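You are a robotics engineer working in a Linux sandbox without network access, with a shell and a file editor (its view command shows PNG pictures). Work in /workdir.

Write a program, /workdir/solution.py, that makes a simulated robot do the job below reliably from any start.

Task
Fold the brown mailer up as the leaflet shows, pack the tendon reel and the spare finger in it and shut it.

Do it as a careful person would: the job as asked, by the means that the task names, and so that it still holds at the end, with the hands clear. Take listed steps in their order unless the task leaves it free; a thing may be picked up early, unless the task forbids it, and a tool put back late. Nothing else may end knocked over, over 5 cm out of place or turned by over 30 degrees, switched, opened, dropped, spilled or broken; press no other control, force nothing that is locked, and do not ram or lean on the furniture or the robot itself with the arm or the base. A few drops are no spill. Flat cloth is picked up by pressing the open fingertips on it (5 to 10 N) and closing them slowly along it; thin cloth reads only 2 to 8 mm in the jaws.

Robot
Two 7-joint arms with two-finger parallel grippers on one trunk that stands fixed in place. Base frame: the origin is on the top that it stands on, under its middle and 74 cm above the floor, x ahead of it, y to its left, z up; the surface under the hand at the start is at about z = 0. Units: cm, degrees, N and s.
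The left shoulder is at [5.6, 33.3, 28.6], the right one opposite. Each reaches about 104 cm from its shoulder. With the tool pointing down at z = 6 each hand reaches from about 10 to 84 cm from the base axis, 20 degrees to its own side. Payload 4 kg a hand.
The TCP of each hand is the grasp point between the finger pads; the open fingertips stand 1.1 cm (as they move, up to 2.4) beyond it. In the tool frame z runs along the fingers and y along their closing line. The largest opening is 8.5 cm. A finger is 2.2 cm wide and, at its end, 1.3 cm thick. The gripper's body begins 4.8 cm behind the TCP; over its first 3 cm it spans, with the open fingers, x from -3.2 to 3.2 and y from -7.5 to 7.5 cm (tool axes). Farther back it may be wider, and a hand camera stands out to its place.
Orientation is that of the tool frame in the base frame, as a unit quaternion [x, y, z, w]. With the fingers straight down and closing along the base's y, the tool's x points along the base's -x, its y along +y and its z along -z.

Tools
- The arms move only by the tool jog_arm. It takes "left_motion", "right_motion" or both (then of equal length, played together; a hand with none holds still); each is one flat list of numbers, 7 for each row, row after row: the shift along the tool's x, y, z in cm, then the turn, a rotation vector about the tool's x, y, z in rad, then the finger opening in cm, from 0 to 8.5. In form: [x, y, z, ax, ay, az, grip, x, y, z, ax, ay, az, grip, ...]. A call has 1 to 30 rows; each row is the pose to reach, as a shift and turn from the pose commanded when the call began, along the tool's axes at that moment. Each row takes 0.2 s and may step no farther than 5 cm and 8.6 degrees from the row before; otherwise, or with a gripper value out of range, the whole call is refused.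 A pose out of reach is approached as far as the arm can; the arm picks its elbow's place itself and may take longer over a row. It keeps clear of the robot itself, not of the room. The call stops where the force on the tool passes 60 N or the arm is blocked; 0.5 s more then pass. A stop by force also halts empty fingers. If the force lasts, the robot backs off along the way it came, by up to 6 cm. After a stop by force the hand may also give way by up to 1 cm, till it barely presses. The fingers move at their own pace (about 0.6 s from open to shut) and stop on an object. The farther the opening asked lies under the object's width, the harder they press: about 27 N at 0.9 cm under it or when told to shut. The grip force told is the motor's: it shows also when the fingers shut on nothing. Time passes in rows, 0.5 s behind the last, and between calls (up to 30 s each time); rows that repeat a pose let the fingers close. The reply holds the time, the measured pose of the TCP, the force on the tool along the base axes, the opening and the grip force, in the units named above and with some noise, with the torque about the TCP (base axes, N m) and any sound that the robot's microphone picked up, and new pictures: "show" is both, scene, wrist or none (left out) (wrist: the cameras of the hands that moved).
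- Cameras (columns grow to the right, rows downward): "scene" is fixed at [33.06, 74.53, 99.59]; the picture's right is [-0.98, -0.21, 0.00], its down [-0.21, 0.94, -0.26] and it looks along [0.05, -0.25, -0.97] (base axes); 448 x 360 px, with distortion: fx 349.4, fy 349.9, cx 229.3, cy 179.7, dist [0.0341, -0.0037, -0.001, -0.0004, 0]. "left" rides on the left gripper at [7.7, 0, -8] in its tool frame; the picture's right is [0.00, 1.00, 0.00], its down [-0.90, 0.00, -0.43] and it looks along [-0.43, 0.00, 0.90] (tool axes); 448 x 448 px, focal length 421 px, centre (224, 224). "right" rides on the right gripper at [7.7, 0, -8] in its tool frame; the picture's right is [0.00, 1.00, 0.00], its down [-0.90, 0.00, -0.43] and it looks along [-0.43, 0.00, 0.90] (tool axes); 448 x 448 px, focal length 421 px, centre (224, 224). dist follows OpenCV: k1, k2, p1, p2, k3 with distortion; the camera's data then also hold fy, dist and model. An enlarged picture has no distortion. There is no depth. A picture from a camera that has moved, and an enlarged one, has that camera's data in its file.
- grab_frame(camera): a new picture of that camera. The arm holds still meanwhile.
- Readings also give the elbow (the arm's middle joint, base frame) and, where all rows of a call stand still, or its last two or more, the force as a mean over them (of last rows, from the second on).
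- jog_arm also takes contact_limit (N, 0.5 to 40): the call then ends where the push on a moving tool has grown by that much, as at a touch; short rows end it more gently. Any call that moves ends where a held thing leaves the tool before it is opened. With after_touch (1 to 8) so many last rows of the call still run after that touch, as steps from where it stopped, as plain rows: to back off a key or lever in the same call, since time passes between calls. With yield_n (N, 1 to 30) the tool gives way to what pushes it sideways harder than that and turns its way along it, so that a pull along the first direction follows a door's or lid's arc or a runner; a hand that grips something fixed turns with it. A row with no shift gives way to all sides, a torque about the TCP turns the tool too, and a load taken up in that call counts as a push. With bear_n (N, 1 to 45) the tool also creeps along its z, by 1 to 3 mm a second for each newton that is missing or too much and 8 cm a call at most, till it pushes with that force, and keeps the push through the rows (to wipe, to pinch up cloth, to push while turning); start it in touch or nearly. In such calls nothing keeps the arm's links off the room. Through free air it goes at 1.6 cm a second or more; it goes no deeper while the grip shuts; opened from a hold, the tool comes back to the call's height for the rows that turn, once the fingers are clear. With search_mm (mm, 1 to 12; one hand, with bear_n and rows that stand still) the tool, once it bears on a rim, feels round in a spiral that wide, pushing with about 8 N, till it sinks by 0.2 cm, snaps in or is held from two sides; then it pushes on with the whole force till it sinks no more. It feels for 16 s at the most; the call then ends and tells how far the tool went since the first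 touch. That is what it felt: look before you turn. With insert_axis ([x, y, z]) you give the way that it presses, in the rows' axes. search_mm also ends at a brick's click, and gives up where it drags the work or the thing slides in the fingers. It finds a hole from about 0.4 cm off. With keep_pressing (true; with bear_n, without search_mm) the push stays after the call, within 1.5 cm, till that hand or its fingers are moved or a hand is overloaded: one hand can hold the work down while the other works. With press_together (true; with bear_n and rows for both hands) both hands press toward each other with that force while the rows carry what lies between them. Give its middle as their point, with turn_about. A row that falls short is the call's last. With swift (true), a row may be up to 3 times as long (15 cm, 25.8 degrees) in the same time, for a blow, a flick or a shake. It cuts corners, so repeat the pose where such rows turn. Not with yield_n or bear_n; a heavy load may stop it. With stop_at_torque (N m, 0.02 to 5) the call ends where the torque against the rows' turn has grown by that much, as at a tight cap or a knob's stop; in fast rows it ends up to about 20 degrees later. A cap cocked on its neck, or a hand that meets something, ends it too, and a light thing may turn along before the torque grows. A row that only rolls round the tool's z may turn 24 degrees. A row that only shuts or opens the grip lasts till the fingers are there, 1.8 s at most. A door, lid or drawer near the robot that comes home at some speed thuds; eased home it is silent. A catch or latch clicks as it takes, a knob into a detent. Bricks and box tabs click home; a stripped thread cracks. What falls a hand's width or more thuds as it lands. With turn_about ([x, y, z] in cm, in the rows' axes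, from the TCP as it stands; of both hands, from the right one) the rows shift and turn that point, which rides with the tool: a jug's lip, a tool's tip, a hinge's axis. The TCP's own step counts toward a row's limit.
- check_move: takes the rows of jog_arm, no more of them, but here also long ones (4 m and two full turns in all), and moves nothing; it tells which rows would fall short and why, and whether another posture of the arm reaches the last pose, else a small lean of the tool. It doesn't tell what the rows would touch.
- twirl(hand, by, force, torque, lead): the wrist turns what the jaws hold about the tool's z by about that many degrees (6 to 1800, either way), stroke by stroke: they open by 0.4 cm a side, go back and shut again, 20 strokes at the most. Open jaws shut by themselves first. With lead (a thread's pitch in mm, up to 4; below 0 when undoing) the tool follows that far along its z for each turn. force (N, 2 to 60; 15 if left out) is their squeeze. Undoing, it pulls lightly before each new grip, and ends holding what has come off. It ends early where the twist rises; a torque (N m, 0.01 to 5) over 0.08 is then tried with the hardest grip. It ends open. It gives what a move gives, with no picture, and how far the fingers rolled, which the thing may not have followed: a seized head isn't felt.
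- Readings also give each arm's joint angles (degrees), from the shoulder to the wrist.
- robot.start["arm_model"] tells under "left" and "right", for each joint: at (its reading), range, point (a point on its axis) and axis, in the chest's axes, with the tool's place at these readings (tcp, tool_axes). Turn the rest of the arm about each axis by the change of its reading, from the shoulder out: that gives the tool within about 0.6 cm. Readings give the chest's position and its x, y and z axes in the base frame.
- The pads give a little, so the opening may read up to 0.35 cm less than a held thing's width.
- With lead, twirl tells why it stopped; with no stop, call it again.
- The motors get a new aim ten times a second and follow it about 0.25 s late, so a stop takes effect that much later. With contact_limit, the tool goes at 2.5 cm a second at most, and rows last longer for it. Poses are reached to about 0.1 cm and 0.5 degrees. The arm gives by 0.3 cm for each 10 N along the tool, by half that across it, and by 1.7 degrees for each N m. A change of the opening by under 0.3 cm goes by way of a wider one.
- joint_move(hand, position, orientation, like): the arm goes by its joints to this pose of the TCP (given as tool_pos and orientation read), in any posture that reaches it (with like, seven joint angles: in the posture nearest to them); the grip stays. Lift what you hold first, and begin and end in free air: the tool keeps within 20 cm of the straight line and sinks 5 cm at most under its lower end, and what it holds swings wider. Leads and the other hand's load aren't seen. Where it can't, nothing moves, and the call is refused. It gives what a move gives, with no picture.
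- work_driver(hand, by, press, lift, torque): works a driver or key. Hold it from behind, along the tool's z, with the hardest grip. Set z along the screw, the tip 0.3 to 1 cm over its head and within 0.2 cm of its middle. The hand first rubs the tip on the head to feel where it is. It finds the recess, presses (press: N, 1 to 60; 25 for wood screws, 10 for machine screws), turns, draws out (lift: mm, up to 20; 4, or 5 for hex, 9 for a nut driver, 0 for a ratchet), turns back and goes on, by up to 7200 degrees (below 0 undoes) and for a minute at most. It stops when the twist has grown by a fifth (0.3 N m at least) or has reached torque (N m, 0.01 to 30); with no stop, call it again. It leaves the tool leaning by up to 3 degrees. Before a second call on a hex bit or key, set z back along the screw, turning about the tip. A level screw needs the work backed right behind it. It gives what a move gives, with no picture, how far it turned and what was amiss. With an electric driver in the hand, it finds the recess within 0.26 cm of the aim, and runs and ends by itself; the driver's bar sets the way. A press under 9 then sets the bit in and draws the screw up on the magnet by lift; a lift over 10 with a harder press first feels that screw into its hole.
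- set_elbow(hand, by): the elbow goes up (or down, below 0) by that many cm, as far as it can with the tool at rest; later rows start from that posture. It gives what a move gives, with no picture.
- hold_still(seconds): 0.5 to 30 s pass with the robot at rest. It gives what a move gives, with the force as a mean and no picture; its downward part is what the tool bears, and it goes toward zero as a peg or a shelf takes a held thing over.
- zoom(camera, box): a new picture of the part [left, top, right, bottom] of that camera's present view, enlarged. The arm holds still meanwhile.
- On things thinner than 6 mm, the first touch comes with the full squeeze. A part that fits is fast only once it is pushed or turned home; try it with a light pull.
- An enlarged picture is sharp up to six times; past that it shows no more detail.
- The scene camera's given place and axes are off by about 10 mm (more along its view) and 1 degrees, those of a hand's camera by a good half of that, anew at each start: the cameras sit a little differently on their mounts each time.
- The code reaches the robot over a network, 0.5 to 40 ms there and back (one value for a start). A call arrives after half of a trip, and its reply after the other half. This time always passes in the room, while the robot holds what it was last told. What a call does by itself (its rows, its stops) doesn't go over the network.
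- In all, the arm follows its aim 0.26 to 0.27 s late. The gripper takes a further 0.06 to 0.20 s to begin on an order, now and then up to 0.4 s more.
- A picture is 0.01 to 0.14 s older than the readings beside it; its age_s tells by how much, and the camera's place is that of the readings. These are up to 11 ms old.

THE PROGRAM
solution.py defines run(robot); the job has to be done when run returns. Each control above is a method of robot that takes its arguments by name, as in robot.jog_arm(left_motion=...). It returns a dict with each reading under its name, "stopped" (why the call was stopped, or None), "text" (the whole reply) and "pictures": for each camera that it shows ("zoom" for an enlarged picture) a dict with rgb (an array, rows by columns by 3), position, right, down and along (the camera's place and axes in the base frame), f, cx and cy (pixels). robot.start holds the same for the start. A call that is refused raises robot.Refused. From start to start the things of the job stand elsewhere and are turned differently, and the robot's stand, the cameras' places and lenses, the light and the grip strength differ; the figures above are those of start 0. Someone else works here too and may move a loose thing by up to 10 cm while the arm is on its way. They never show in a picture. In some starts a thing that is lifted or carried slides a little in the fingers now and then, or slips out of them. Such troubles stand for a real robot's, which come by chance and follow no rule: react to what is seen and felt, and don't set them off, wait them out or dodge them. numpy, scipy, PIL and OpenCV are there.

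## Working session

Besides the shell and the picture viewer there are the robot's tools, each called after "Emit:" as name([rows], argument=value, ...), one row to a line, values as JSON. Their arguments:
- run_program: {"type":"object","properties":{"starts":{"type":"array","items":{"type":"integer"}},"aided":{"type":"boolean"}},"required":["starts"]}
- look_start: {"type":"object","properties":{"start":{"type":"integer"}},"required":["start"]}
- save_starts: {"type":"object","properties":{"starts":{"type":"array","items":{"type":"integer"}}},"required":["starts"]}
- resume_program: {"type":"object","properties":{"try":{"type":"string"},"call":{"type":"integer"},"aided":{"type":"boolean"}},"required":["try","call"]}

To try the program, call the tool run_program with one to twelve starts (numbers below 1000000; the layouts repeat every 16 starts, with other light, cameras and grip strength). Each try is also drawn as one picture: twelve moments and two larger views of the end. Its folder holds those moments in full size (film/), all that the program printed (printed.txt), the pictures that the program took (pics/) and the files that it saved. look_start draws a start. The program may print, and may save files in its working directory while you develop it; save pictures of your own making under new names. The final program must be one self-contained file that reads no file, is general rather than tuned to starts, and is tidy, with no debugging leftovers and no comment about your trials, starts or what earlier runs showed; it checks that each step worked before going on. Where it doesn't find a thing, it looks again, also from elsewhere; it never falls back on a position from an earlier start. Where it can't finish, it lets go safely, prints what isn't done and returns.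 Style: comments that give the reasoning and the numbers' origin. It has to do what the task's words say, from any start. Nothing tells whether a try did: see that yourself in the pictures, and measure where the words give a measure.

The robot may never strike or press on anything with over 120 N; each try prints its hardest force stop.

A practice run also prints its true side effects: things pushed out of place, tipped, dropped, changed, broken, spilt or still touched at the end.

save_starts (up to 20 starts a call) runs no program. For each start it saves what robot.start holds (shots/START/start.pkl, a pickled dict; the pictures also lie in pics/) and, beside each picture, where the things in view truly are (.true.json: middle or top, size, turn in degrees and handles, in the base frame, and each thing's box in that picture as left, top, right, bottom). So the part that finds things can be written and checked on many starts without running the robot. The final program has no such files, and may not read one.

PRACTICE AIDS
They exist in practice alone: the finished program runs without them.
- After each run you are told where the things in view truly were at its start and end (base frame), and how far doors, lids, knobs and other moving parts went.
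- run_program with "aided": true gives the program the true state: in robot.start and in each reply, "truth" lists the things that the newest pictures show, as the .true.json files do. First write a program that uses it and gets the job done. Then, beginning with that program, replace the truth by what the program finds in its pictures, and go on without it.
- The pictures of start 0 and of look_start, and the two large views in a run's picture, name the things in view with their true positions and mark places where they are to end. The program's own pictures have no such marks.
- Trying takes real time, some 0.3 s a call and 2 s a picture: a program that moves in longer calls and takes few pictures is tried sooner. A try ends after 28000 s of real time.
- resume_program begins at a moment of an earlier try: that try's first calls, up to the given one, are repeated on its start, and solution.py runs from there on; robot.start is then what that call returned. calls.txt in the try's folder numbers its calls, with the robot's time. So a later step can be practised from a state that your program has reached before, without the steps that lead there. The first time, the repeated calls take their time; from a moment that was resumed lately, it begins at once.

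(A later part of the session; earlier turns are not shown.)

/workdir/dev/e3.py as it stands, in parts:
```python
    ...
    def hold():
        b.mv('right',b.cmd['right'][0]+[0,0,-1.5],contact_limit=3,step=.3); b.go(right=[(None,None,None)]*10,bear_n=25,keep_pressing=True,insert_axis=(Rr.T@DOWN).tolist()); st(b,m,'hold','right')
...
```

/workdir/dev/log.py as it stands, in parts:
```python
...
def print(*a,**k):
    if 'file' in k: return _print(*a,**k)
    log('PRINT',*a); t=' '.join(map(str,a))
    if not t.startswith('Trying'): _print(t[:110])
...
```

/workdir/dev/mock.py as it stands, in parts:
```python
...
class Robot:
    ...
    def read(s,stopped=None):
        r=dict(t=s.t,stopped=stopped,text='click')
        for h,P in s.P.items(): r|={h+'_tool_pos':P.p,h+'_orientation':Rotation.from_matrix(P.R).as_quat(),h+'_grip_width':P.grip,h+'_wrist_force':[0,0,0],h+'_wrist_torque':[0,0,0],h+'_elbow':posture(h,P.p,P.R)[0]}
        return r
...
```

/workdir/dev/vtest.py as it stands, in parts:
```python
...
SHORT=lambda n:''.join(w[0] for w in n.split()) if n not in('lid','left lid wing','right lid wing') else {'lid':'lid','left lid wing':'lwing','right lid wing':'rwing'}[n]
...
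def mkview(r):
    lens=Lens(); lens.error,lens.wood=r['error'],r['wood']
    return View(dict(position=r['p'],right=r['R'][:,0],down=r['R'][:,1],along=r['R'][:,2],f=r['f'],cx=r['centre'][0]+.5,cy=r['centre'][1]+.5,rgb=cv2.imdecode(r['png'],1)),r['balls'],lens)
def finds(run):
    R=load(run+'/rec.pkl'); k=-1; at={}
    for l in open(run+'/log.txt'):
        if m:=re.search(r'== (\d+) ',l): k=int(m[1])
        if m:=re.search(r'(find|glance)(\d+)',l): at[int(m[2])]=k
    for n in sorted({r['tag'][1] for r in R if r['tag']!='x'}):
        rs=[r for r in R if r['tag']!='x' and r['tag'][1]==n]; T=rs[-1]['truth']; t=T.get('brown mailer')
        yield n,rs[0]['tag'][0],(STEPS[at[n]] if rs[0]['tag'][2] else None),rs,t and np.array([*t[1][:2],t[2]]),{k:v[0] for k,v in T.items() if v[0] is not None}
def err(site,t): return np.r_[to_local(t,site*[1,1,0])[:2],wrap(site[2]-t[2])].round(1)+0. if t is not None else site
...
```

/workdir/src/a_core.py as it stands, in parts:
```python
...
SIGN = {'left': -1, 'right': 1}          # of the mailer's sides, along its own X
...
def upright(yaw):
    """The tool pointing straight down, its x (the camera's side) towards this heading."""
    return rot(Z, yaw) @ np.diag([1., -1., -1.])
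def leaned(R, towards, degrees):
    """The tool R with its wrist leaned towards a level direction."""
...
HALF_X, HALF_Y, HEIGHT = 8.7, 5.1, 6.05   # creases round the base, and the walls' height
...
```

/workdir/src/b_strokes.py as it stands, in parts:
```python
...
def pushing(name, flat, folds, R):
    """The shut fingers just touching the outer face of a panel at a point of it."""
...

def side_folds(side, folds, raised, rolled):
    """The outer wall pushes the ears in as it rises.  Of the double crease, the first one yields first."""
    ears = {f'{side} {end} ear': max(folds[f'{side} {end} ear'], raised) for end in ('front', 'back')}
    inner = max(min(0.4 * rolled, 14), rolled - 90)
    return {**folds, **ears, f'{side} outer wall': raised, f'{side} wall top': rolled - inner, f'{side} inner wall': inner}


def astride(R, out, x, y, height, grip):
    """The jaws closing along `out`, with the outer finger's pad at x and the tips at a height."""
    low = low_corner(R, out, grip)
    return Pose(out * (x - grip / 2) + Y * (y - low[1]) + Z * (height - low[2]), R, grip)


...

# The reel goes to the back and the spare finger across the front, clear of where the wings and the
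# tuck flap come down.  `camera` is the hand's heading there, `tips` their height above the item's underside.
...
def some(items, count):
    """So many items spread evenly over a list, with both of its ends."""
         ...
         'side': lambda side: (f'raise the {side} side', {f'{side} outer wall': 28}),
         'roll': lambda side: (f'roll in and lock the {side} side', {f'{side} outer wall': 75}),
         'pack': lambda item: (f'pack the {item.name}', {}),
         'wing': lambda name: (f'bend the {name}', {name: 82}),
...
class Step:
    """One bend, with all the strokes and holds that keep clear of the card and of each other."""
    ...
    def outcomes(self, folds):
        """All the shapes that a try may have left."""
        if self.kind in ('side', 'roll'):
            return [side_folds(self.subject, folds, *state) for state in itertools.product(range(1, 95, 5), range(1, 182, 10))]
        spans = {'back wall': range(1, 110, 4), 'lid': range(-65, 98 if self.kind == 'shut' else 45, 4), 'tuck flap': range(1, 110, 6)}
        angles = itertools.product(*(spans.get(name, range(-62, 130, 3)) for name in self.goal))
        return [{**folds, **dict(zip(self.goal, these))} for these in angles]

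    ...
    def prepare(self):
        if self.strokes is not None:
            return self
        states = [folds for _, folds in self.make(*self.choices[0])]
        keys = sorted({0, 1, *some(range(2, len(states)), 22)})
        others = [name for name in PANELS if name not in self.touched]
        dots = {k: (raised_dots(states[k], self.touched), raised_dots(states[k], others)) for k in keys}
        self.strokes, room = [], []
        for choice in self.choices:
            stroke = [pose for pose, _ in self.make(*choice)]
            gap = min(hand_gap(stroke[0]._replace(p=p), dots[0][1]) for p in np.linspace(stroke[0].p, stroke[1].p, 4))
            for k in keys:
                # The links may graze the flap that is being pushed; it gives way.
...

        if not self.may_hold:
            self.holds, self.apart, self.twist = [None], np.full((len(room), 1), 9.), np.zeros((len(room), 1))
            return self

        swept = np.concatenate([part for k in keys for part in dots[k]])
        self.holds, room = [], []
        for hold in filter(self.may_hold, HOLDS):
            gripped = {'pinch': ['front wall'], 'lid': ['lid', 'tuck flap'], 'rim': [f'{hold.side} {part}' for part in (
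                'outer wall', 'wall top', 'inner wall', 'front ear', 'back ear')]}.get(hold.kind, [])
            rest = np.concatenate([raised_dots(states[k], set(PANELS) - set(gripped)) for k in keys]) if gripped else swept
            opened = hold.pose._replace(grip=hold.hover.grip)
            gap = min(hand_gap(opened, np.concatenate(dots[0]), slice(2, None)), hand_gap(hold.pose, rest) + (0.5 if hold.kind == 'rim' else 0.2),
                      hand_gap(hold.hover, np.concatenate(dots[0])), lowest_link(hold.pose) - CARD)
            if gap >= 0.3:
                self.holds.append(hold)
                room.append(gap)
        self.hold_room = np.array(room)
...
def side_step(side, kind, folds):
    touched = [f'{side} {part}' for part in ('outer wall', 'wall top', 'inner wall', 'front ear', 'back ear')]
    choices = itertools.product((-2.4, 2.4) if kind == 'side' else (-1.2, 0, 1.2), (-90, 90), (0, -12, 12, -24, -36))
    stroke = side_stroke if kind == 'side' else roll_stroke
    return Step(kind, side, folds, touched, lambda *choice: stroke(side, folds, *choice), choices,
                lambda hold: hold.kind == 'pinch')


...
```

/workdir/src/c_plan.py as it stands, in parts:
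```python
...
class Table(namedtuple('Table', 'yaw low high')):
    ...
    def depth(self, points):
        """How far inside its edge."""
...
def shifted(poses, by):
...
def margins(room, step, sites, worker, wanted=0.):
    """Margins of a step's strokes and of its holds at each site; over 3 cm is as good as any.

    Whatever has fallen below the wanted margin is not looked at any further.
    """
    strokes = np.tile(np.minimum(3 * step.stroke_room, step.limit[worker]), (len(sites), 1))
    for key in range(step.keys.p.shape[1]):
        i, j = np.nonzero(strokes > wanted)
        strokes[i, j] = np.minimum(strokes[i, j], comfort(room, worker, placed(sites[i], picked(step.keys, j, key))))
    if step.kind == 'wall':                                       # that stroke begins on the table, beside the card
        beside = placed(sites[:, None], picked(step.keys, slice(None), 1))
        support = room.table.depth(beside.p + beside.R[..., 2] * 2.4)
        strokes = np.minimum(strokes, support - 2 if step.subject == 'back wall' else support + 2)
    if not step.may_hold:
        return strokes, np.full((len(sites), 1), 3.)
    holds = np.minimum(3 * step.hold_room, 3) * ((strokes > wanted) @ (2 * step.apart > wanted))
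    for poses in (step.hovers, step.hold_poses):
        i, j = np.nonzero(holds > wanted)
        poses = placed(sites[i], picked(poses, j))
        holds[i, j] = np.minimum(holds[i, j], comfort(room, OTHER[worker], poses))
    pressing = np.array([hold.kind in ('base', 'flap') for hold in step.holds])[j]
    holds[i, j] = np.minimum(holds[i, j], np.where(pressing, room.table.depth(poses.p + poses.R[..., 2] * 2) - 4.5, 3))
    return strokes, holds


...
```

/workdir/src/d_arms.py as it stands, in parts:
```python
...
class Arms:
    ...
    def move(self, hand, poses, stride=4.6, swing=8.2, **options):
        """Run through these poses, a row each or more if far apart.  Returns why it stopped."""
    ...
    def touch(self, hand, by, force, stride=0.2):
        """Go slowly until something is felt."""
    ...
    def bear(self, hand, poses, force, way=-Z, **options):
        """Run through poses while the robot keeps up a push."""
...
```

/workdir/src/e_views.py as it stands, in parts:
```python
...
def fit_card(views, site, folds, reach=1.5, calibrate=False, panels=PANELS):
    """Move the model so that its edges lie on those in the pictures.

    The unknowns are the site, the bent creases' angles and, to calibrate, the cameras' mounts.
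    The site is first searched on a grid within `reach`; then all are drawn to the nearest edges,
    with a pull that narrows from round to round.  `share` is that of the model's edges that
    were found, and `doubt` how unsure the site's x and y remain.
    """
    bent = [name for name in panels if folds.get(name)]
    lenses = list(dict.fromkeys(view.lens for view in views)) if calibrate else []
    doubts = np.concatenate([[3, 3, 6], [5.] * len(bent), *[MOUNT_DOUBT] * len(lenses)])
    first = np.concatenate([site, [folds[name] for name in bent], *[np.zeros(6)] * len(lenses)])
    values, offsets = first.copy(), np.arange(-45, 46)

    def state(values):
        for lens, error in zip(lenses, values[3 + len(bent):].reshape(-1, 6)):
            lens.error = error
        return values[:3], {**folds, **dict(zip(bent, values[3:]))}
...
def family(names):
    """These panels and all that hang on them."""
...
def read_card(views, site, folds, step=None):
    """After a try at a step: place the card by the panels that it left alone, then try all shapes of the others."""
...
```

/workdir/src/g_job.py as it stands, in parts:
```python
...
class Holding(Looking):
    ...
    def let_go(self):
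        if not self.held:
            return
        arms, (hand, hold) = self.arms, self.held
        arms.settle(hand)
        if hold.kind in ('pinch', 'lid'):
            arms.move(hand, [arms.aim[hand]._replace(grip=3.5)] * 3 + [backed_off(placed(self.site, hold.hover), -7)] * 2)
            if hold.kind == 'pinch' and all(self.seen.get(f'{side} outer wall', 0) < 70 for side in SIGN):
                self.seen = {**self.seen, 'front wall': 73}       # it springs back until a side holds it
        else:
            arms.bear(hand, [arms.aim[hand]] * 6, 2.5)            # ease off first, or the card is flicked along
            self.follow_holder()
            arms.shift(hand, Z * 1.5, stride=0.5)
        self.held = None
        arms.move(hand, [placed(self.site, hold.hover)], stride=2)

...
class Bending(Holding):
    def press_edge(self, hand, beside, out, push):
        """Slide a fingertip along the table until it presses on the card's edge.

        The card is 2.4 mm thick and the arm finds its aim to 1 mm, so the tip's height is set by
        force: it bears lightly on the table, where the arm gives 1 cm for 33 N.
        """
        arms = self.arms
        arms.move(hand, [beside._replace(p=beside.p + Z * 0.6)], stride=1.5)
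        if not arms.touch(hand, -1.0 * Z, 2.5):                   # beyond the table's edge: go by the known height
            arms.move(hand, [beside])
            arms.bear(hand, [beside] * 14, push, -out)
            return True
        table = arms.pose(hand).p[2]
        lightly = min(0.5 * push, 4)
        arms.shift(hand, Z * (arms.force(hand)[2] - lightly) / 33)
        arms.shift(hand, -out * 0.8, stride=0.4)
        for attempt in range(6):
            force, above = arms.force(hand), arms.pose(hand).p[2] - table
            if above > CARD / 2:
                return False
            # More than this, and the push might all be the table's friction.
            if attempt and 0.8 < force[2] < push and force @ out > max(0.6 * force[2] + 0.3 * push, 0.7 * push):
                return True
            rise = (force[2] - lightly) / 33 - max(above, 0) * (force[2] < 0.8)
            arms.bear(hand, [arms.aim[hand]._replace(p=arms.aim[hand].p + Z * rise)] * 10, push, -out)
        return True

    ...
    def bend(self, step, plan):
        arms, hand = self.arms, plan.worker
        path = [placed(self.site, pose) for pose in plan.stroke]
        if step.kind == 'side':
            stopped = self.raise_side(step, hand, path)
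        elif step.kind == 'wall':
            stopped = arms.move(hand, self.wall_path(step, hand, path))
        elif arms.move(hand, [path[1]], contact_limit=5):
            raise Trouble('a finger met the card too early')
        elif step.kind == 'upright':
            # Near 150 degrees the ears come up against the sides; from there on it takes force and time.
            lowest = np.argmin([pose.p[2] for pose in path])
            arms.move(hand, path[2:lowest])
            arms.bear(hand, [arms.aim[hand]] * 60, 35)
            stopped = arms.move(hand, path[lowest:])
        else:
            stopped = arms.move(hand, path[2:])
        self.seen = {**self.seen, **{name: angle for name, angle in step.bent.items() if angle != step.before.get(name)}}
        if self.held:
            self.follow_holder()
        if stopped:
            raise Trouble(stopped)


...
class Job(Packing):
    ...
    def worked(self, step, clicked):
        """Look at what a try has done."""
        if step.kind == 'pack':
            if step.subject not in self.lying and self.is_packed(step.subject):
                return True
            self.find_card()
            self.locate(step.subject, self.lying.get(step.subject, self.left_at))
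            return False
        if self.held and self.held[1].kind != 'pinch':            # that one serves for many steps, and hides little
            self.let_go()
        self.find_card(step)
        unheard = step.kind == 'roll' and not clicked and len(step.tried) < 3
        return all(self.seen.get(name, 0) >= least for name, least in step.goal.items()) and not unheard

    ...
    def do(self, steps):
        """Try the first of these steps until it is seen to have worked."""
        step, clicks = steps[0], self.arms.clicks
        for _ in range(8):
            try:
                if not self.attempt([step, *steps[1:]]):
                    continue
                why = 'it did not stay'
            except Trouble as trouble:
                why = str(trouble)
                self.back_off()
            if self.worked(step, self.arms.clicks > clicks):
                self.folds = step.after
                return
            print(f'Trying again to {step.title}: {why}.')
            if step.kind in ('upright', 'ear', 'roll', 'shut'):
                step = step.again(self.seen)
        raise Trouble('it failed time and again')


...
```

View /workdir/runs/070_start2/film.png

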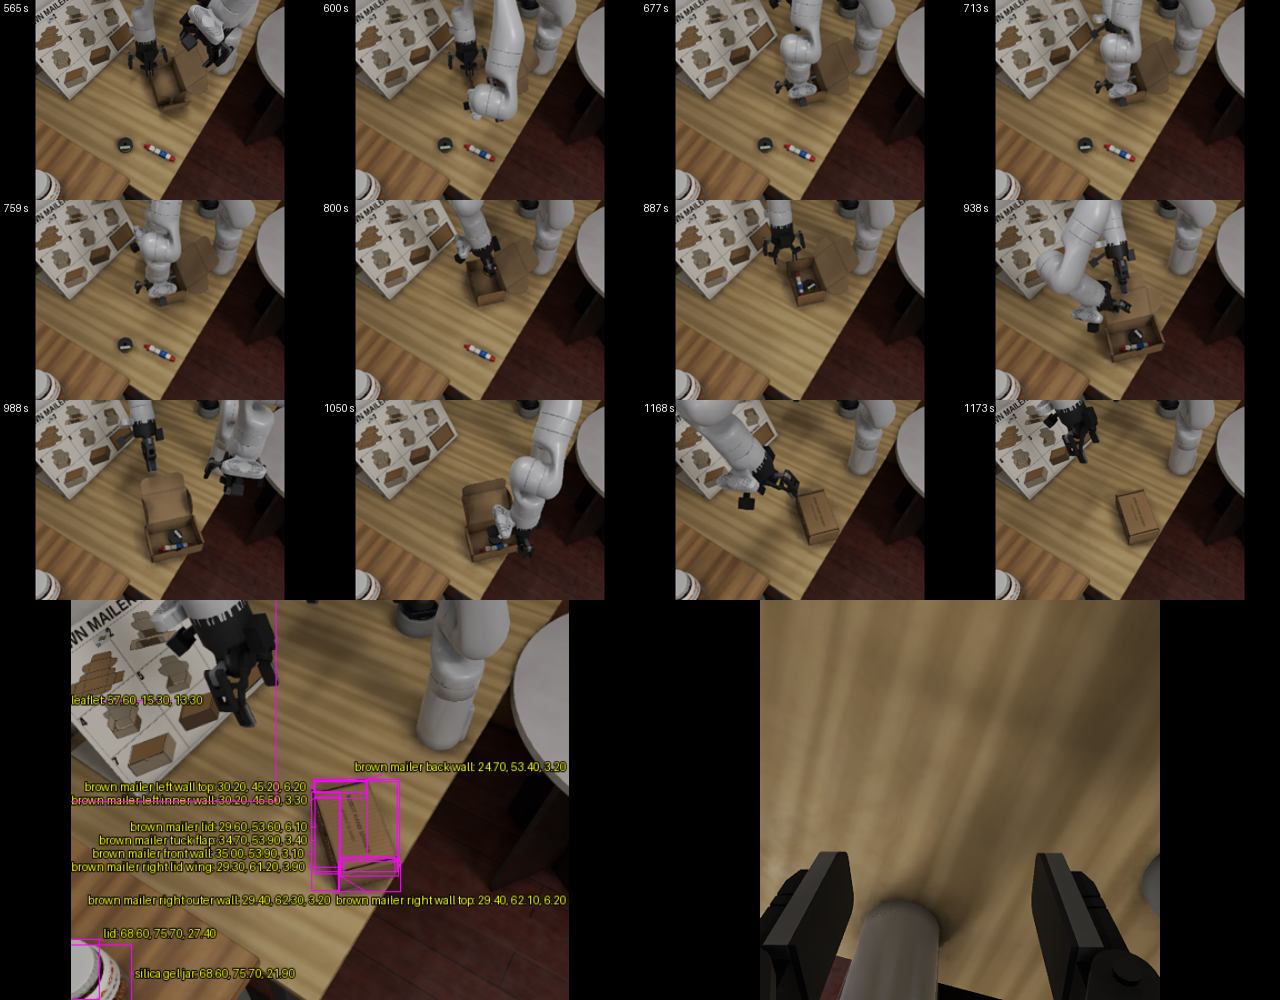

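```bash
cd /workdir; cat /tmp/off1.txt /tmp/off2.txt | sed 's/  */ /g' | tr '\n' ' ' | sed 's/==/\n/g; s/slide [0-9]* to//g; s/\[[0-9]*s\]://g' | cut -c1-330; cp solution.py dev/sol_070.py; git -C /workdir status >/dev/null 2>&1 || echo nogit
```

```text
best possible [6.6, 6.7, 1.8, 2.5, 2.3, 2.5, 2.3, 2.1, 1.2, 2.1, 1.2, 1.8, 1.8, 2.7, 2.6] 
 layout 12 [ 17.5 20.1 -76. ]  0r2.3   [23.5 8.1 64. ]  1r1.6 2r1.8  STUCK at left back ear reachable 959 (28s) 
 layout 9 [ 26.4 39.6 -158. ]  0l3.0   [ 23.4 48.6 -68. ]  1l2.0 2l1.8 3l2.1 4l1.9 5r1.9 6r1.9   [ 32.4 39.6 -88. ]  7r1.7 8r1.2 9l2.1 10l1.0   [ 38.4 63.6 172. ]  11l1.3 12l1.6 13l2.7   [ 26.4 51.6 102. ]  14l2.3 (78s) 
 layout 14 [ 19. -21. 99.]  0r1.4   [ 22. -6. -161.]  1r1.8 2r1.8 3r1.7 4l1.2   [25. -3. 19.]  5l2.1 6r2.3 7r2.1 8r1.2 9l2.0 10l1.2   [ 25. -6. -41.]  11r1.8 12r1.6 13l2.7 14l2.6 (65s) 
 layout 13 [ 12.5 10.9 -80. ]  0r0.3  STUCK at back wall reachable 302 (13s) 
 layout 11 [ 24.4 33. -64. ]  0r2.4 1l0.7 2l1.8   [ 21.4 51. -54. ]  3l2.2 4l1.9   [33.4 33. 76. ]  5l1.0 6l1.8 7l1.0 8l0.9 9r1.9 10r1.2   [ 30.4 42. 136. ]  11l1.5 12l1.8   [30.4 42. 56. ]  13l2.7 14l2.6 (75s) 
 layout 3 [ 27.3 42.4 -99. ]  0l2.4 1l2.0 2l1.8   [ 24.3 45.4 -69. ]  3l2.5 4l1.9   [33.3 27.4 31. ]  5l1.9 6l1.2 7l2.1 8l1.2 9r2.1 10r1.2   [ 33.3 39.4 141. ]  11l1.0 12l1.0 13l1.0   [33.3 48.4 91. ]  14l2.6 (85s) 
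 layout 7 [ 27.7 42.6 -152. ]  0l3.0   [ 24.7 42.6 -102. ]  1l2.3 2l1.8   [ 30.7 39.6 118. ]  3r1.3 4r1.9 5l1.9 6l1.4 7l1.9 8l1.2   [ 30.7 39.6 108. ]  9r1.7 10r1.2   [ 33.7 60.6 178. ]  11l1.5 12l1.8 13l2.7   [33.7 48.6 88. ]  14l2.3 (84s) best possible [6.6, 6.7, 1.8, 2.5, 2.3, 2.5, 2.3, 2.1, 1.2, 2.1, 1.2, 1.8, 1.8, 2.7, 2.6]
 layout 0 [ 23.5 43.9 -108. ]  0l1.9 1l1.7 2l1.8   [ 23.5 52.9 -78. ]  3l2.5 4l1.8   [35.5 37.9 52. ]  5l1.1 6l1.8 7l2.1 8l1.2 9r1.3 10r1.0   [ 41.5 58.9 172. ]  11l1.7 12l1.8 13l2.7   [29.5 46.9 92. ]  14l2.1 (79s) 
 layout 1 [ 24.4 38.9 -125. ]  0l3.0   [ 24.4 38.9 -105. ]  1l1.3 2l1.8   [ 24.4 50.9 -75. ]  3l2.5 4l1.9 5r2.2 6r1.2   [ 33.4 38.9 -95. ]  7r1.4 8r1.2 9l1.9 10l1.2   [ 39.4 59.9 175. ]  11l1.7 12l1.8 13l2.7   [33.4 50.9 95. ]  14l2.3 (101s) 
 layout 2 [ 27.5 43.4 -108. ]  0l2.4 1l2.3 2l1.8   [ 24.5 49.4 -78. ]  3l1.2 4l1.6 5r1.3 6r1.9   [ 30.5 40.4 -88. ]  7r1.6 8r1.2 9l2.1 10l0.9   [ 30.5 61.4 -178. ]  11l1.5 12l1.8 13l2.7   [ 24.5 52.4 102. ]  14l2.3 (82s) 
 layout 4 [ 29.5 40.4 173. ]  0l2.0   [ 32.5 49.4 153. ]  1l1.2 2l0.9   [ 32.5 34.4 -127. ]  3l2.1 4l2.2   [ 29.5 34.4 113. ]  5l1.4 6l1.4 7l1.9 8l1.2 9r2.1 10r1.2   [38.5 10.4 83. ]  11l1.5 12l1.6 13r2.1 14r1.4 (100s) 
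 layout 5 [ 28.1 37.4 152. ]  0l1.5   [ 28.1 34.4 152. ]  1l1.2 2l1.6   [ 22.1 49.4 -68. ]  3l1.2 4l1.2 5r2.1 6r1.6   [34.1 25.4 32. ]  7l2.1 8l1.2 9r1.5 10r1.2   [ 43.1 43.4 142. ]  11l1.0 12l1.0 13l2.5   [40.1 43.4 82. ]  14l2.2 (72s) 
 layout 6 [ 28.7 44.7 -84. ]  0r1.4   [ 22.7 47.7 -54. ]  1l1.2 2l1.8 3l2.4 4l1.8   [31.7 26.7 36. ]  5l2.5 6l1.7 7l2.1 8l1.2 9r1.1 10r1.2   [ 43.7 56.7 176. ]  11l1.7 12l1.4 13l2.7   [40.7 47.7 86. ]  14l2.6 (67s) 
 layout 8 [ 21.5 45.5 -120. ]    [ 29.5 41.5 -120. ]  0l2.4 1l1.6 2l1.6   [ 20.5 44.5 -60. ]  3l0.9 4l0.9 5r1.0 6r1.3 7r1.3   [ 35.5 41.5 -80. ]  8r1.2 9l2.1 10l1.2   [ 29.5 59.5 -180. ]  11l1.7 12l1.8 13l2.7   [ 23.5 53.5 100. ]  14l2.3 (86s) 
 layout 10 [ 27.9 39.6 -151. ]  0l3.0   [ 24.9 42.6 -111. ]  1l2.0 2l1.8   [ 27.9 39.6 119. ]  3r1.1 4r1.9 5l2.5 6l1.9 7l1.9 8l1.2 9r1.3 10r1.2   [ 33.9 63.6 179. ]  11l1.7 12l1.8 13l2.7   [27.9 51.6 99. ]  14l2.3 (92s) 
 layout 15 [ 28.1 41.9 -109. ]  0l2.4 1l2.3 2l1.8   [ 22.1 50.9 -69. ]  3l1.5 4l1.5 5r1.7 6r1.2   [ 34.1 38.9 -89. ]  7r1.8 8r1.2 9l2.1 10l1.1   [ 34.1 62.9 -179. ]  11l1.5 12l1.8 13l2.7   [34.1 50.9 91. ]  14l2.3 (105s) 
nogit
```

```bash
cd /workdir; cat dev/draw.py | cut -c1-200; python - <<'E'
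import sys; sys.path.insert(0,'dev'); from ed import *
B,C,D,V,F,G=('src/b_strokes.py','src/c_plan.py','src/d_arms.py','src/e_views.py','src/f_looking.py','src/g_job.py')
sub(B,"def astride(R, out, x, y, height, grip):",'''STANDS = 78                               # an outer wall stays above this angle only if its tab holds it


def locked(folds):
    """The angles of the sides that stand, and of the ears inside them."""
    return {f'{side} {part}': 90 for side in SIGN for part in SIDE_PARTS if folds.get(f'{side} outer wall', 0) > STANDS}


def astride(R, out, x, y, height, grip):''')
sub(B,"def side_folds(side, folds, raised, rolled):","SIDE_PARTS = ('outer wall', 'wall top', 'inner wall', 'front ear', 'back ear')\n\n\ndef side_folds(side, folds, raised, rolled):")
sub(B,"""[f'{hold.side} {part}' for part in (
                'outer wall', 'wall top', 'inner wall', 'front ear', 'back ear')]}.get(hold.kind, [])""","""[f'{hold.side} {part}' for part in SIDE_PARTS]}.get(hold.kind, [])""")
sub(B,"# The reel goes to the back",'''def seat_stroke(side, folds, camera, lean):
    """Press on top of a side whose tab has caught on the edge of its slot without clicking home."""
    R = leaned(upright(camera), Y, lean)
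    on_top = pushing(f'{side} wall top', (SIGN[side] * (HALF_X + HEIGHT + 0.3), 0), folds, R)
    return [(on_top._replace(p=on_top.p + Z * height), folds) for height in (4, 0.8, 0, 0.8, 4)]


# The reel goes to the back''')
sub(B,"""         'roll': lambda side: (f'roll in and lock the {side} side', {f'{side} outer wall': 75}),
""","""         'roll': lambda side: (f'roll in and lock the {side} side', {f'{side} outer wall': STANDS}),
         'seat': lambda side: (f'press the {side} tab home', {f'{side} outer wall': STANDS}),
""")
sub(B,"""        if self.kind in ('side', 'roll'):
            return [side_folds(self.subject, folds, *state) for state in itertools.product(range(1, 95, 5), range(1, 182, 10))]
""","""        if self.kind in ('side', 'roll', 'seat'):
            sprung = itertools.product(range(1, 64, 4), range(1, 125, 8))
            return [side_folds(self.subject, folds, *state) for state in [*sprung, *[(90, 180)] * (self.kind != 'side')]]
""")
sub(B,"""    touched = [f'{side} {part}' for part in ('outer wall', 'wall top', 'inner wall', 'front ear', 'back ear')]
""","""    touched = [f'{side} {part}' for part in SIDE_PARTS]
    if folds.get(f'{side} outer wall', 0) > STANDS:
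        choices = itertools.product(range(0, 360, 90), (0, -15, 15, -30))
        return Step('seat', side, folds, touched, lambda *choice: seat_stroke(side, folds, *choice), choices, None)
""")
sub(B,"keys = sorted({0, 1, *some(range(2, len(states)), 22)})","keys = sorted({0, 1, *some(range(2, len(states)), 22)})")
sub(C,"""        strokes = np.minimum(strokes, support - 2 if step.subject == 'back wall' else support + 2)""",
"""        strokes = np.minimum(strokes, 0.4 + np.maximum(abs(support + 1) - 2.2, 0))""")
sub(C,"# that stroke begins on the table, beside the card","# it begins at table height: best not at the table's edge")
sub(G,"""            arms.move(hand, [beside])
            arms.bear(hand, [beside] * 14, push, -out)
""","""            overhangs = self.room.table.depth(beside.p + beside.R[:, 2] * 2.4) < -3
            arms.move(hand, shifted([beside], Z * (-0.3 if overhangs else 0.03)))
            arms.bear(hand, [arms.aim[hand]] * 14, push, -out)
""")
sub(G,"""        elif step.kind == 'upright':
""","""        elif step.kind == 'seat':
            arms.touch(hand, -1.2 * Z, 3)
            arms.bear(hand, [arms.aim[hand]] * 14, min(15 + 8 * len(step.tried), 45))
            stopped = arms.move(hand, path[3:], stride=0.5)
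        elif step.kind == 'upright':
""")
sub(G,"unheard = step.kind == 'roll' and not clicked and len(step.tried) < 3","unheard = step.kind in ('roll', 'seat') and not clicked and len(step.tried) < 4")
sub(G,"('upright', 'ear', 'roll', 'shut'):","('upright', 'ear', 'roll', 'seat', 'shut'):")
sub(G,"self.seen.get(f'{side} outer wall', 0) < 70 for side in SIGN):","XX):")
sub(G,"and all(XX):","and not locked(self.seen):")
sub(V,"    bent = [name for name in panels if folds.get(name)]\n","    folds = {**folds, **locked(folds)}\n    bent = [name for name in panels if folds.get(name) and name not in locked(folds)]\n")
E
./build; cat > /tmp/t.py <<'E'
import sys; sys.argv=['x']
exec(open('/workdir/dev/vtest.py').read().split("if __name__")[0])
run='runs/070_start2'
for n,kind,step,rs,t,T in finds(run):
    seen=dict(rs[0]['seen'])
    if n==4: seen.update({'left outer wall':40,'left wall top':22,'left inner wall':14})
    V=[mkview(r) for r in rs]
    if kind=='find':
        fit=read_card(V,rs[0]['site'],seen,step); names=family(step.goal) if step else ()
        print(n,err(fit.site,t),f'{fit.share:.2f}/{fit.doubt:.2f}',' '.join(f'{SHORT(k)}={v:.0f}({T.get(k,np.nan):.0f})' for k,v in fit.folds.items() if k in names[:3]),flush=True)
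    else:
        a,b=(fit_card(V,rs[0]['site'],seen,r) for r in (0,1.5)); print('   g',n,err(a.site,t),f'{a.share:.2f}/{a.doubt:.2f}',err(b.site,t),f'{b.share:.2f}')
E
python /tmp/t.py
```

```text
from PIL import Image
def draw(room,items,name=None,S=4):
    g=np.stack(np.meshgrid(np.arange(-50,80,1/S),np.arange(-60,90,1/S),[1.],indexing='ij'),-1)[:,:,0]
    im=np.zeros((*g.shape[:2],3),'u1')+40; im[room.table.depth(g)>0]=(200,190,150); im[room.gap(g+[0,0,19])<0]=(150,150,190); im[room.gap(g)<0]=(90,90,160)
    im=im.copy()
    for site,folds,col in items:
        for n,p in PANELS.items():
            P=to_world(site,on_panel(n,p.outline,folds)); cv2.polylines(im,[((P[:,1::-1]+[60,50])*S).round().astype('i4')],True,col,1)
    im=im[::-1,::-1]
    if name: Image.fromarray(im).save(f'/workdir/v/{name}.png')
    return im
1 [0. 0. 0.] 0.98/0.06 row=47(46) rwt=64(45) riw=12(35)
2 [-0.1  0.   0. ] 0.95/0.05 row=90(90) rwt=90(82) riw=90(97)
   g 3 [-0.2 -0.1 -0.2] 0.92/0.03 [-0.2 -0.1 -0.2] 0.90
4 [ 0.4  0.  -0.3] 0.97/0.05 low=42(41) lwt=18(25) liw=12(3)
5 [-0.1  0.  -0.2] 0.95/0.05 low=90(90) lwt=90(76) liw=90(104)
6 [0.  0.1 0.1] 0.96/0.05 low=90(90) lwt=90(77) liw=90(102)
7 [0.  0.1 0.1] 0.96/0.05 low=90(90) lwt=90(78) liw=90(101)
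   g 8 [0.  0.3 0.5] 0.88/0.06 [0.  0.8 1.9] 0.89
9 [0.  0.1 0.1] 0.97/0.04 
   g 10 [0.1 0.  0.4] 0.81/0.10 [0.  0.5 0.4] 0.78
11 [0.1 0.2 0.2] 0.96/0.04 
   g 12 [0.1 0.  0.5] 0.91/0.04 [-0.5  0.   0.4] 0.83
13 [0.1 0.1 0. ] 0.95/0.04 
   g 14 [0.  0.3 0. ] 0.87/0.05 [ 0.  -0.2  0.6] 0.90
15 [ 0.   0.  -0.4] 0.95/0.05 lwing=97(96)
   g 16 [ 0.  -0.2  0.1] 0.92/0.07 [ 0.  -0.2  0.1] 0.92
17 [ 0.1  0.1 -0.5] 0.95/0.04 rwing=85(93)
   g 18 [ 0.1 -0.2 -1. ] 0.95/0.08 [ 0.1 -0.2 -1. ] 0.95
19 [ 0.1  0.1 -0.2] 0.95/0.05 tf=47(49)
   g 20 [ 0.   0.  -0.4] 0.96/0.07 [ 0.8  0.  -0.2] 0.96
21 [0.1 0.  0.1] 0.94/0.05 
22 [0.1 0.9 0.1] 0.91/0.05 lid=-54(-46) lwing=98(96) tf=48(49)
23 [-0.1  0.1  0.1] 0.97/0.04 
   g 24 [-0.2  0.   0. ] 0.80/0.04 [-0.2  0.   0. ] 0.80
25 [ 0.   0.1 -0.5] 0.90/0.07 lid=92(91) lwing=97(96) tf=82(88)
```

```bash
cd /workdir; ls; wc -l src/*; cat build; cat rs; cat lg
```

```text
__pycache__
build
dev
geo.py
lg
mk
ortho.py
pics
rs
runs
sheet
shots
solution.py
src
start0
t.py
tab.py
v
   291 src/a_core.py
   607 src/b_strokes.py
   364 src/c_plan.py
   130 src/d_arms.py
   401 src/e_views.py
   218 src/f_looking.py
   446 src/g_job.py
  2457 total
#!/bin/sh
# ./build [FLAG=value ...] [dev/xN.py] : src parts + development logging (+ experiment);  ./build final : the program alone
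if [ "$1" = final ]; then cat src/[a-g]_*.py > solution.py
else { cat src/[a-g]_*.py; for a in "$@"; do case "$a" in dev/x*.py) ;; *.py) cat "$a";; *) echo "$a";; esac; done; cat dev/log.py; for a in "$@"; do case "$a" in dev/x*.py) cat "$a";; esac; done; } > solution.py; fi
python -m py_compile solution.py
#!/bin/sh
# ./rs runs/033_start2 k [flags] : build with the state saved before step k; prints the call to resume from
python - "$1" "$2" <<'EOP'
import sys,base64,pickle
b=open(f'{sys.argv[1]}/state{sys.argv[2]}.pkl','rb').read(); print('resume',sys.argv[1].split('/')[-1],'call',pickle.loads(b)['call'])
open('/workdir/dev/state.py','w').write(f'STATE={base64.b64encode(b)!r}\n')
EOP
shift; shift; ./build dev/state.py "$@"
#!/bin/sh
# ./lg runs/X [from step] : short log
awk -v k="${2:-0}" '/== [0-9]+ /{for(i=1;i<=NF;i++)if($i=="=="){s=$(i+1)}} s>=k' $1/log.txt | grep -v "held thing left\|PRINT Trying\|NOT DONE" | sed 's/  */ /g; s/\[ /[/g; s/; the commanded pose.*//' | cut -c1-${3:-150}
```

```bash
cd /workdir; cat src/a_core.py
```

```text
"""Fold the brown mailer as its leaflet shows, pack the reel and the spare finger, and shut it.

One hand holds the card while the other bends one crease at a time.  Every bend is a stroke
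written in the mailer's own frame; a small planner picks the hand, its lean and the hold, and
slides the card to a better place on the table when nothing fits where it lies.
Units: cm, degrees, N, s.
"""
import contextlib
import functools
import itertools
from collections import namedtuple

import cv2
import numpy as np
from scipy import ndimage, optimize, sparse
from scipy.sparse.csgraph import dijkstra
from scipy.spatial.transform import Rotation

X, Y, Z = np.eye(3)
HANDS = ('left', 'right')
OTHER = {'left': 'right', 'right': 'left'}
SIGN = {'left': -1, 'right': 1}          # of the mailer's sides, along its own X


class Trouble(Exception):
    """A step cannot be done or did not work."""


# ---------------------------------------------------------------------------- small geometry

def norm(v):
    return np.sqrt((np.asarray(v) ** 2).sum(-1))


def unit(v):
    return np.asarray(v, float) / norm(v)[..., None]


def rot(axis, degrees):
    """Rotation matrices about one axis; degrees may be an array."""
    x, y, z = unit(axis)
    cross = np.array([[0, -z, y], [z, 0, -x], [-y, x, 0]])
    a = np.radians(degrees)[..., None, None]
    return np.eye(3) + np.sin(a) * cross + (1 - np.cos(a)) * (cross @ cross)


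def apply(R, v):
    return (R @ np.asarray(v, float)[..., None])[..., 0]


def rotvec(R):
    return Rotation.from_matrix(R).as_rotvec()


def wrap(degrees):
    return (np.asarray(degrees) + 180) % 360 - 180


def heading(v):
    return np.degrees(np.arctan2(v[..., 1], v[..., 0]))


def ramp(x, start, end):
    """0 before start, 1 after end, linear between."""
    return float(np.clip((x - start) / (end - start), 0, 1))


def upright(yaw):
    """The tool pointing straight down, its x (the camera's side) towards this heading."""
    return rot(Z, yaw) @ np.diag([1., -1., -1.])


def leaned(R, towards, degrees):
    """The tool R with its wrist leaned towards a level direction."""
    return rot((-towards[1], towards[0], 0), degrees) @ R


def lean_of(R):
    return np.degrees(np.arccos(np.clip(-R[..., 2, 2], -1, 1)))


def to_world(site, points):
    """Mailer frame to base frame; a site is the mailer's (x, y, yaw)."""
    site = np.asarray(site, float)
    return apply(rot(Z, site[..., 2]), points) + site * [1, 1, 0]


# ---------------------------------------------------------------------------- the card
# Mailer frame: origin under the middle of the base, +Y towards the lid, +X to its right.
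# The outline and the creases were measured in rectified close-ups of the flat blank.

CARD = 0.24                               # thickness; the creases lie at half of it
HALF_X, HALF_Y, HEIGHT = 8.7, 5.1, 6.05   # creases round the base, and the walls' height
LID, TUCK, WING_X, EAR_X = 10.0, 5.5, 7.75, 8.4
SIDE_END = 21.25                          # free edge of an inner wall in the flat blank
Panel = namedtuple('Panel', 'parent crease out outline')   # out: from the crease, when flat


def _panels():
    def both(half):
        return np.array(half + [(-x, y) for x, y in half[::-1]])

    panels = {
        'base': Panel(None, 0, Y, both([(8.7, -5.1), (8.7, 5.1)])),
        'front wall': Panel('base', 5.1, -Y, both([(8.4, -11.15), (8.4, -5.1)])),
        'back wall': Panel('base', 5.1, Y, both([(8.4, 5.1), (8.4, 11.15)])),
        'lid': Panel('back wall', 11.15, Y, both([(7.75, 11.15), (7.75, 21.15)])),
        'tuck flap': Panel('lid', 21.15, Y, both([(7.3, 21.15), (7.3, 24.4), (6.65, 26.0), (5.0, 26.65)])),
    }
    ear = np.array([(8.4, 5.4), (13.15, 5.4), (13.15, 9.4), (10.7, 10.9), (8.4, 11.0)])
    wing = np.array([(7.75, 11.4), (8.6, 11.5), (10.7, 12.9), (13.0, 15.6), (13.0, 18.8), (7.75, 20.6)])
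    for side, s in SIGN.items():
        for name, parent, crease, outline in (
                ('front ear', 'front wall', EAR_X, ear * [1, -1]),
                ('back ear', 'back wall', EAR_X, ear),
                ('lid wing', 'lid', WING_X, wing),
                ('outer wall', 'base', 8.7, [(8.7, -5.2), (14.75, -5.2), (14.75, 5.2), (8.7, 5.2)]),
                ('wall top', f'{side} outer wall', 14.75, [(14.75, -4.9), (15.35, -4.9), (15.35, 4.9), (14.75, 4.9)]),
                ('inner wall', f'{side} wall top', 15.35, [(15.35, -4.85), (21.25, -4.65), (21.25, 4.65), (15.35, 4.85)])):
            panels[f'{side} {name}'] = Panel(parent, crease, s * X, np.array(outline) * [s, 1])
    return panels


PANELS = _panels()


def along_outline(outline, spacing):
    """Points round a closed polygon, about so far apart."""
    ends = np.roll(outline, -1, 0)
    return np.concatenate([np.linspace(a, b, int(np.ceil(norm(b - a) / spacing)), endpoint=False)
                           for a, b in zip(outline, ends)])


def within(outline, points, margin=0.):
    contour = outline.astype('f4')
    return np.array([cv2.pointPolygonTest(contour, (float(x), float(y)), True) > margin for x, y in points], bool)


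def spread_over(outline):
    """Rim and face of a panel as points, closer together than the hand's thinnest link (1.3)."""
    low, high = outline.min(0), outline.max(0)
    grid = np.mgrid[low[0]:high[0]:1.1, low[1]:high[1]:1.1].reshape(2, -1).T
    return np.concatenate([along_outline(outline, 0.8), grid[within(outline, grid, 0.4)]])


DOTS = {name: spread_over(panel.outline) for name, panel in PANELS.items()}


@functools.lru_cache(maxsize=4096)
def _hinge(name, degrees):
    out, crease = PANELS[name].out, PANELS[name].crease
    turn = rot(np.cross(out, Z), degrees)
    pivot = out * crease + Z * CARD / 2
    return turn, pivot - turn @ pivot


def placement(name, folds):
    """(R, t) that take a panel from the flat blank to where these fold angles put it."""
    R, t = np.eye(3), np.zeros(3)
    while name != 'base':
        if folds.get(name):
            turn, shift = _hinge(name, float(folds[name]))
            R, t = turn @ R, turn @ t + shift
        name = PANELS[name].parent
    return R, t


def on_panel(name, flat, folds, level=CARD / 2):
    """Where points of the flat blank are; level 0 is the outer face and CARD the inner one."""
    R, t = placement(name, folds)
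    flat = np.asarray(flat, float)
    return flat @ R[:, :2].T + R[:, 2] * level + t


def raised_dots(folds, names=PANELS):
    """Points of the card that stand above the table, in the mailer frame."""
    dots = np.concatenate([on_panel(name, DOTS[name], folds) for name in names])
    return np.concatenate([dots[dots[:, 2] > 0.5], [[0, 0, -99]]])


# ---------------------------------------------------------------------------- hand and arm
# Sizes in the tool frame, from side views of the gripper and from touching the table with it.

PAD_X, PAD_Y = 1.1, 0.72                  # half width and thickness of a fingertip
OPEN = 8.5
Pose = namedtuple('Pose', 'p R grip')


def tip_z(grip):
    """How far the fingertips stand beyond the TCP; they swing back as they open."""
    return np.interp(grip, [0, 2, 4, 6, 8.5], [2.4, 2.43, 2.25, 1.87, 1.09])


@functools.lru_cache(maxsize=256)
def hand_boxes(grip):
    """The hand as boxes (x0, x1, |y|0, |y|1, z0, z1); the first two are the finger's end."""
    t, h = tip_z(grip), grip / 2
    return np.array([
        (-1.1, 1.1, h, h + 0.72, t - 3.7, t),                    # pad
        (-0.8, 0.8, h + 0.6, h + 1.4, t - 3.6, t - 0.55),        # back of the finger
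        (-1.95, 1.95, h + 0.1, h + 1.7, t - 4.8, t - 3.3),       # its joint
        (-0.8, 0.8, h + 1.4, h + 3.1, t - 5.7, t - 4.1),         # its lever
        (-1.95, 1.95, h * 0.7, h + 1.3, -6.5, t - 4.6),          # inner link
        (-1.3, 1.3, 6.0, 7.45, -6.5, -2.9),                      # outer link: stays out when shut
        (-1.95, 1.95, -1, 2.8, -6.5, -4.8),                      # palm
        (-1.95, 1.95, -1, 7.0, -9.7, -6.3),
        (-5.3, 0, -1, 1.6, -12.5, -8.3),                         # plug
        (-4.0, 4.0, -1, 4.0, -31, -9.5),                         # body and wrist
        (4.0, 10.6, -1, 1.6, -13, -8.0),                         # hand camera
        (3.0, 8.4, -1, 4.9, -17.5, -13.8)])                      # the wrist's own camera housing


def hand_gap(pose, dots, parts=slice(None)):
    """Least distance, axis by axis, from some parts of the hand to a set of points."""
    q = ((dots - pose.p) @ pose.R).astype('f4')
    q[:, 1] = abs(q[:, 1])
    q = q[(abs(q[:, 0] - 2.6) < 11) & (q[:, 1] < 10.5) & (q[:, 2] < 5.5)].T[:, :, None]
    if not q.size:
        return 3.
    b = hand_boxes(pose.grip)[parts].T.astype('f4')
    return min(3., float(np.maximum(b[0::2, None] - q, q - b[1::2, None]).max(0).min()))


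def lowest_link(pose):
    """Height of the hand's lowest point other than the fingers' ends."""
    b = hand_boxes(pose.grip)[2:]
    x, y, z = pose.R[2]
    return pose.p[2] + ((b[:, :2] * x).min(1) - b[:, 3] * abs(y) + (b[:, 4:] * z).min(1)).min()


# The same hand as balls (x, y, z, radius) for the rougher tests against the room and the other arm.
BALLS = np.array([(0, s * y, z, r) for s in (1, -1)
                  for y, z, r in ((0.6, 1.0, 1.3), (1.2, -2.0, 2.2), (6.7, -4.0, 1.5), (5.8, -7.6, 2.4))]
                 + [(0, 0, -7, 3.4), (-0.6, 0, -11.5, 5.0), (8.5, 0, -10.2, 2.6), (6, 2.6, -15.6, 2.9),
                    (6, -2.6, -15.6, 2.9), (0, 0, -18, 4.5), (0, 0, -24.5, 4.9), (0, 0, -31, 6.0)])
BALL_SPREAD = np.zeros((len(BALLS), 3))
BALL_SPREAD[[0, 1, 4, 5], 1] = 0.5, 0.5, -0.5, -0.5             # the fingers' balls move with the opening
LINK_RADII = np.array([5.3] * 10)
ARM_RADII = np.concatenate([BALLS[:, 3], LINK_RADII])

# The arm, from robot.start['arm_model']: shoulder, upper arm, forearm, wrist centre to TCP.
SHOULDER = {'left': np.array([6, 33, 28.58]), 'right': np.array([6, -33, 28.58])}
UPPER_ARM, FOREARM, WRIST = 42.08, 31.43, 30.95


def hand_balls(p, R, grip):
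    local = BALLS[:, :3] + np.asarray(grip)[..., None, None] * BALL_SPREAD
    return p[..., None, :] + local @ np.swapaxes(R, -1, -2)


def posture(hand, p, R):
    """Elbow, wrist and ease of the arm with its elbow up, as the robot carries it.

    Ease is the least margin to a joint's limit, in cm or in steps of 3 to 5 degrees; it is
    negative where the pose should not be asked for.
    """
    axis = R[..., 2]
    wrist = p - WRIST * axis
    span = norm(wrist - SHOULDER[hand])
    towards = (wrist - SHOULDER[hand]) / span[..., None]
    level = norm(towards[..., :2]) + 1e-9
    cosine = np.clip((UPPER_ARM ** 2 + span ** 2 - FOREARM ** 2) / (2 * UPPER_ARM * span), -1, 1)
    up = (Z - towards * towards[..., 2:]) / level[..., None]
    elbow = SHOULDER[hand] + UPPER_ARM * (towards * cosine[..., None] + up * np.sqrt(1 - cosine ** 2)[..., None])
    fore = np.einsum('...i,...ij->...j', unit(wrist - elbow), R)     # the forearm in tool axes
    bend = np.degrees(np.arccos(np.clip(fore[..., 2], -1, 1)))       # joint 6
    roll = heading(fore)                                             # joint 7
    sideways = (towards[..., 0] * axis[..., 1] - towards[..., 1] * axis[..., 0]) / level
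    under = (unit(wrist - elbow) * up).sum(-1) * (axis * towards).sum(-1) \
        - (unit(wrist - elbow) * towards).sum(-1) * (axis * up).sum(-1)
    twist = np.degrees(np.arctan2(abs(sideways), under))             # joint 5
    ease = np.minimum.reduce([71.5 - span, span - 25.5, span * level - 12,
                              (113 - bend) / 3, (bend - 14) / 3, (160 - abs(roll)) / 4, (110 - twist) / 5,
                              (165 - abs(heading(towards))) / 5])
    return elbow, wrist, ease


def arm_balls(hand, p, R, grip, elbow=None):
    """Centres of the balls of hand, forearm and upper arm (ARM_RADII), and the arm's ease."""
    usual, wrist, ease = posture(hand, p, R)
    elbow = (usual if elbow is None else elbow)[..., None, :]
    fore = elbow + (wrist[..., None, :] - elbow) * np.linspace(0, 0.8, 5)[:, None]
    upper = SHOULDER[hand] + (elbow - SHOULDER[hand]) * np.linspace(0.17, 0.83, 5)[:, None]
    return np.concatenate([hand_balls(p, R, grip), fore, upper], -2), ease


def balls_gap(a, a_radii, b, b_radii):
    """Least gap between two sets of balls; leading axes broadcast."""
    squared = (a ** 2).sum(-1)[..., :, None] + (b ** 2).sum(-1)[..., None, :] - 2 * a @ np.swapaxes(b, -1, -2)
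    return (np.sqrt(np.maximum(squared, 0)) - a_radii[:, None] - b_radii).min((-1, -2))
```

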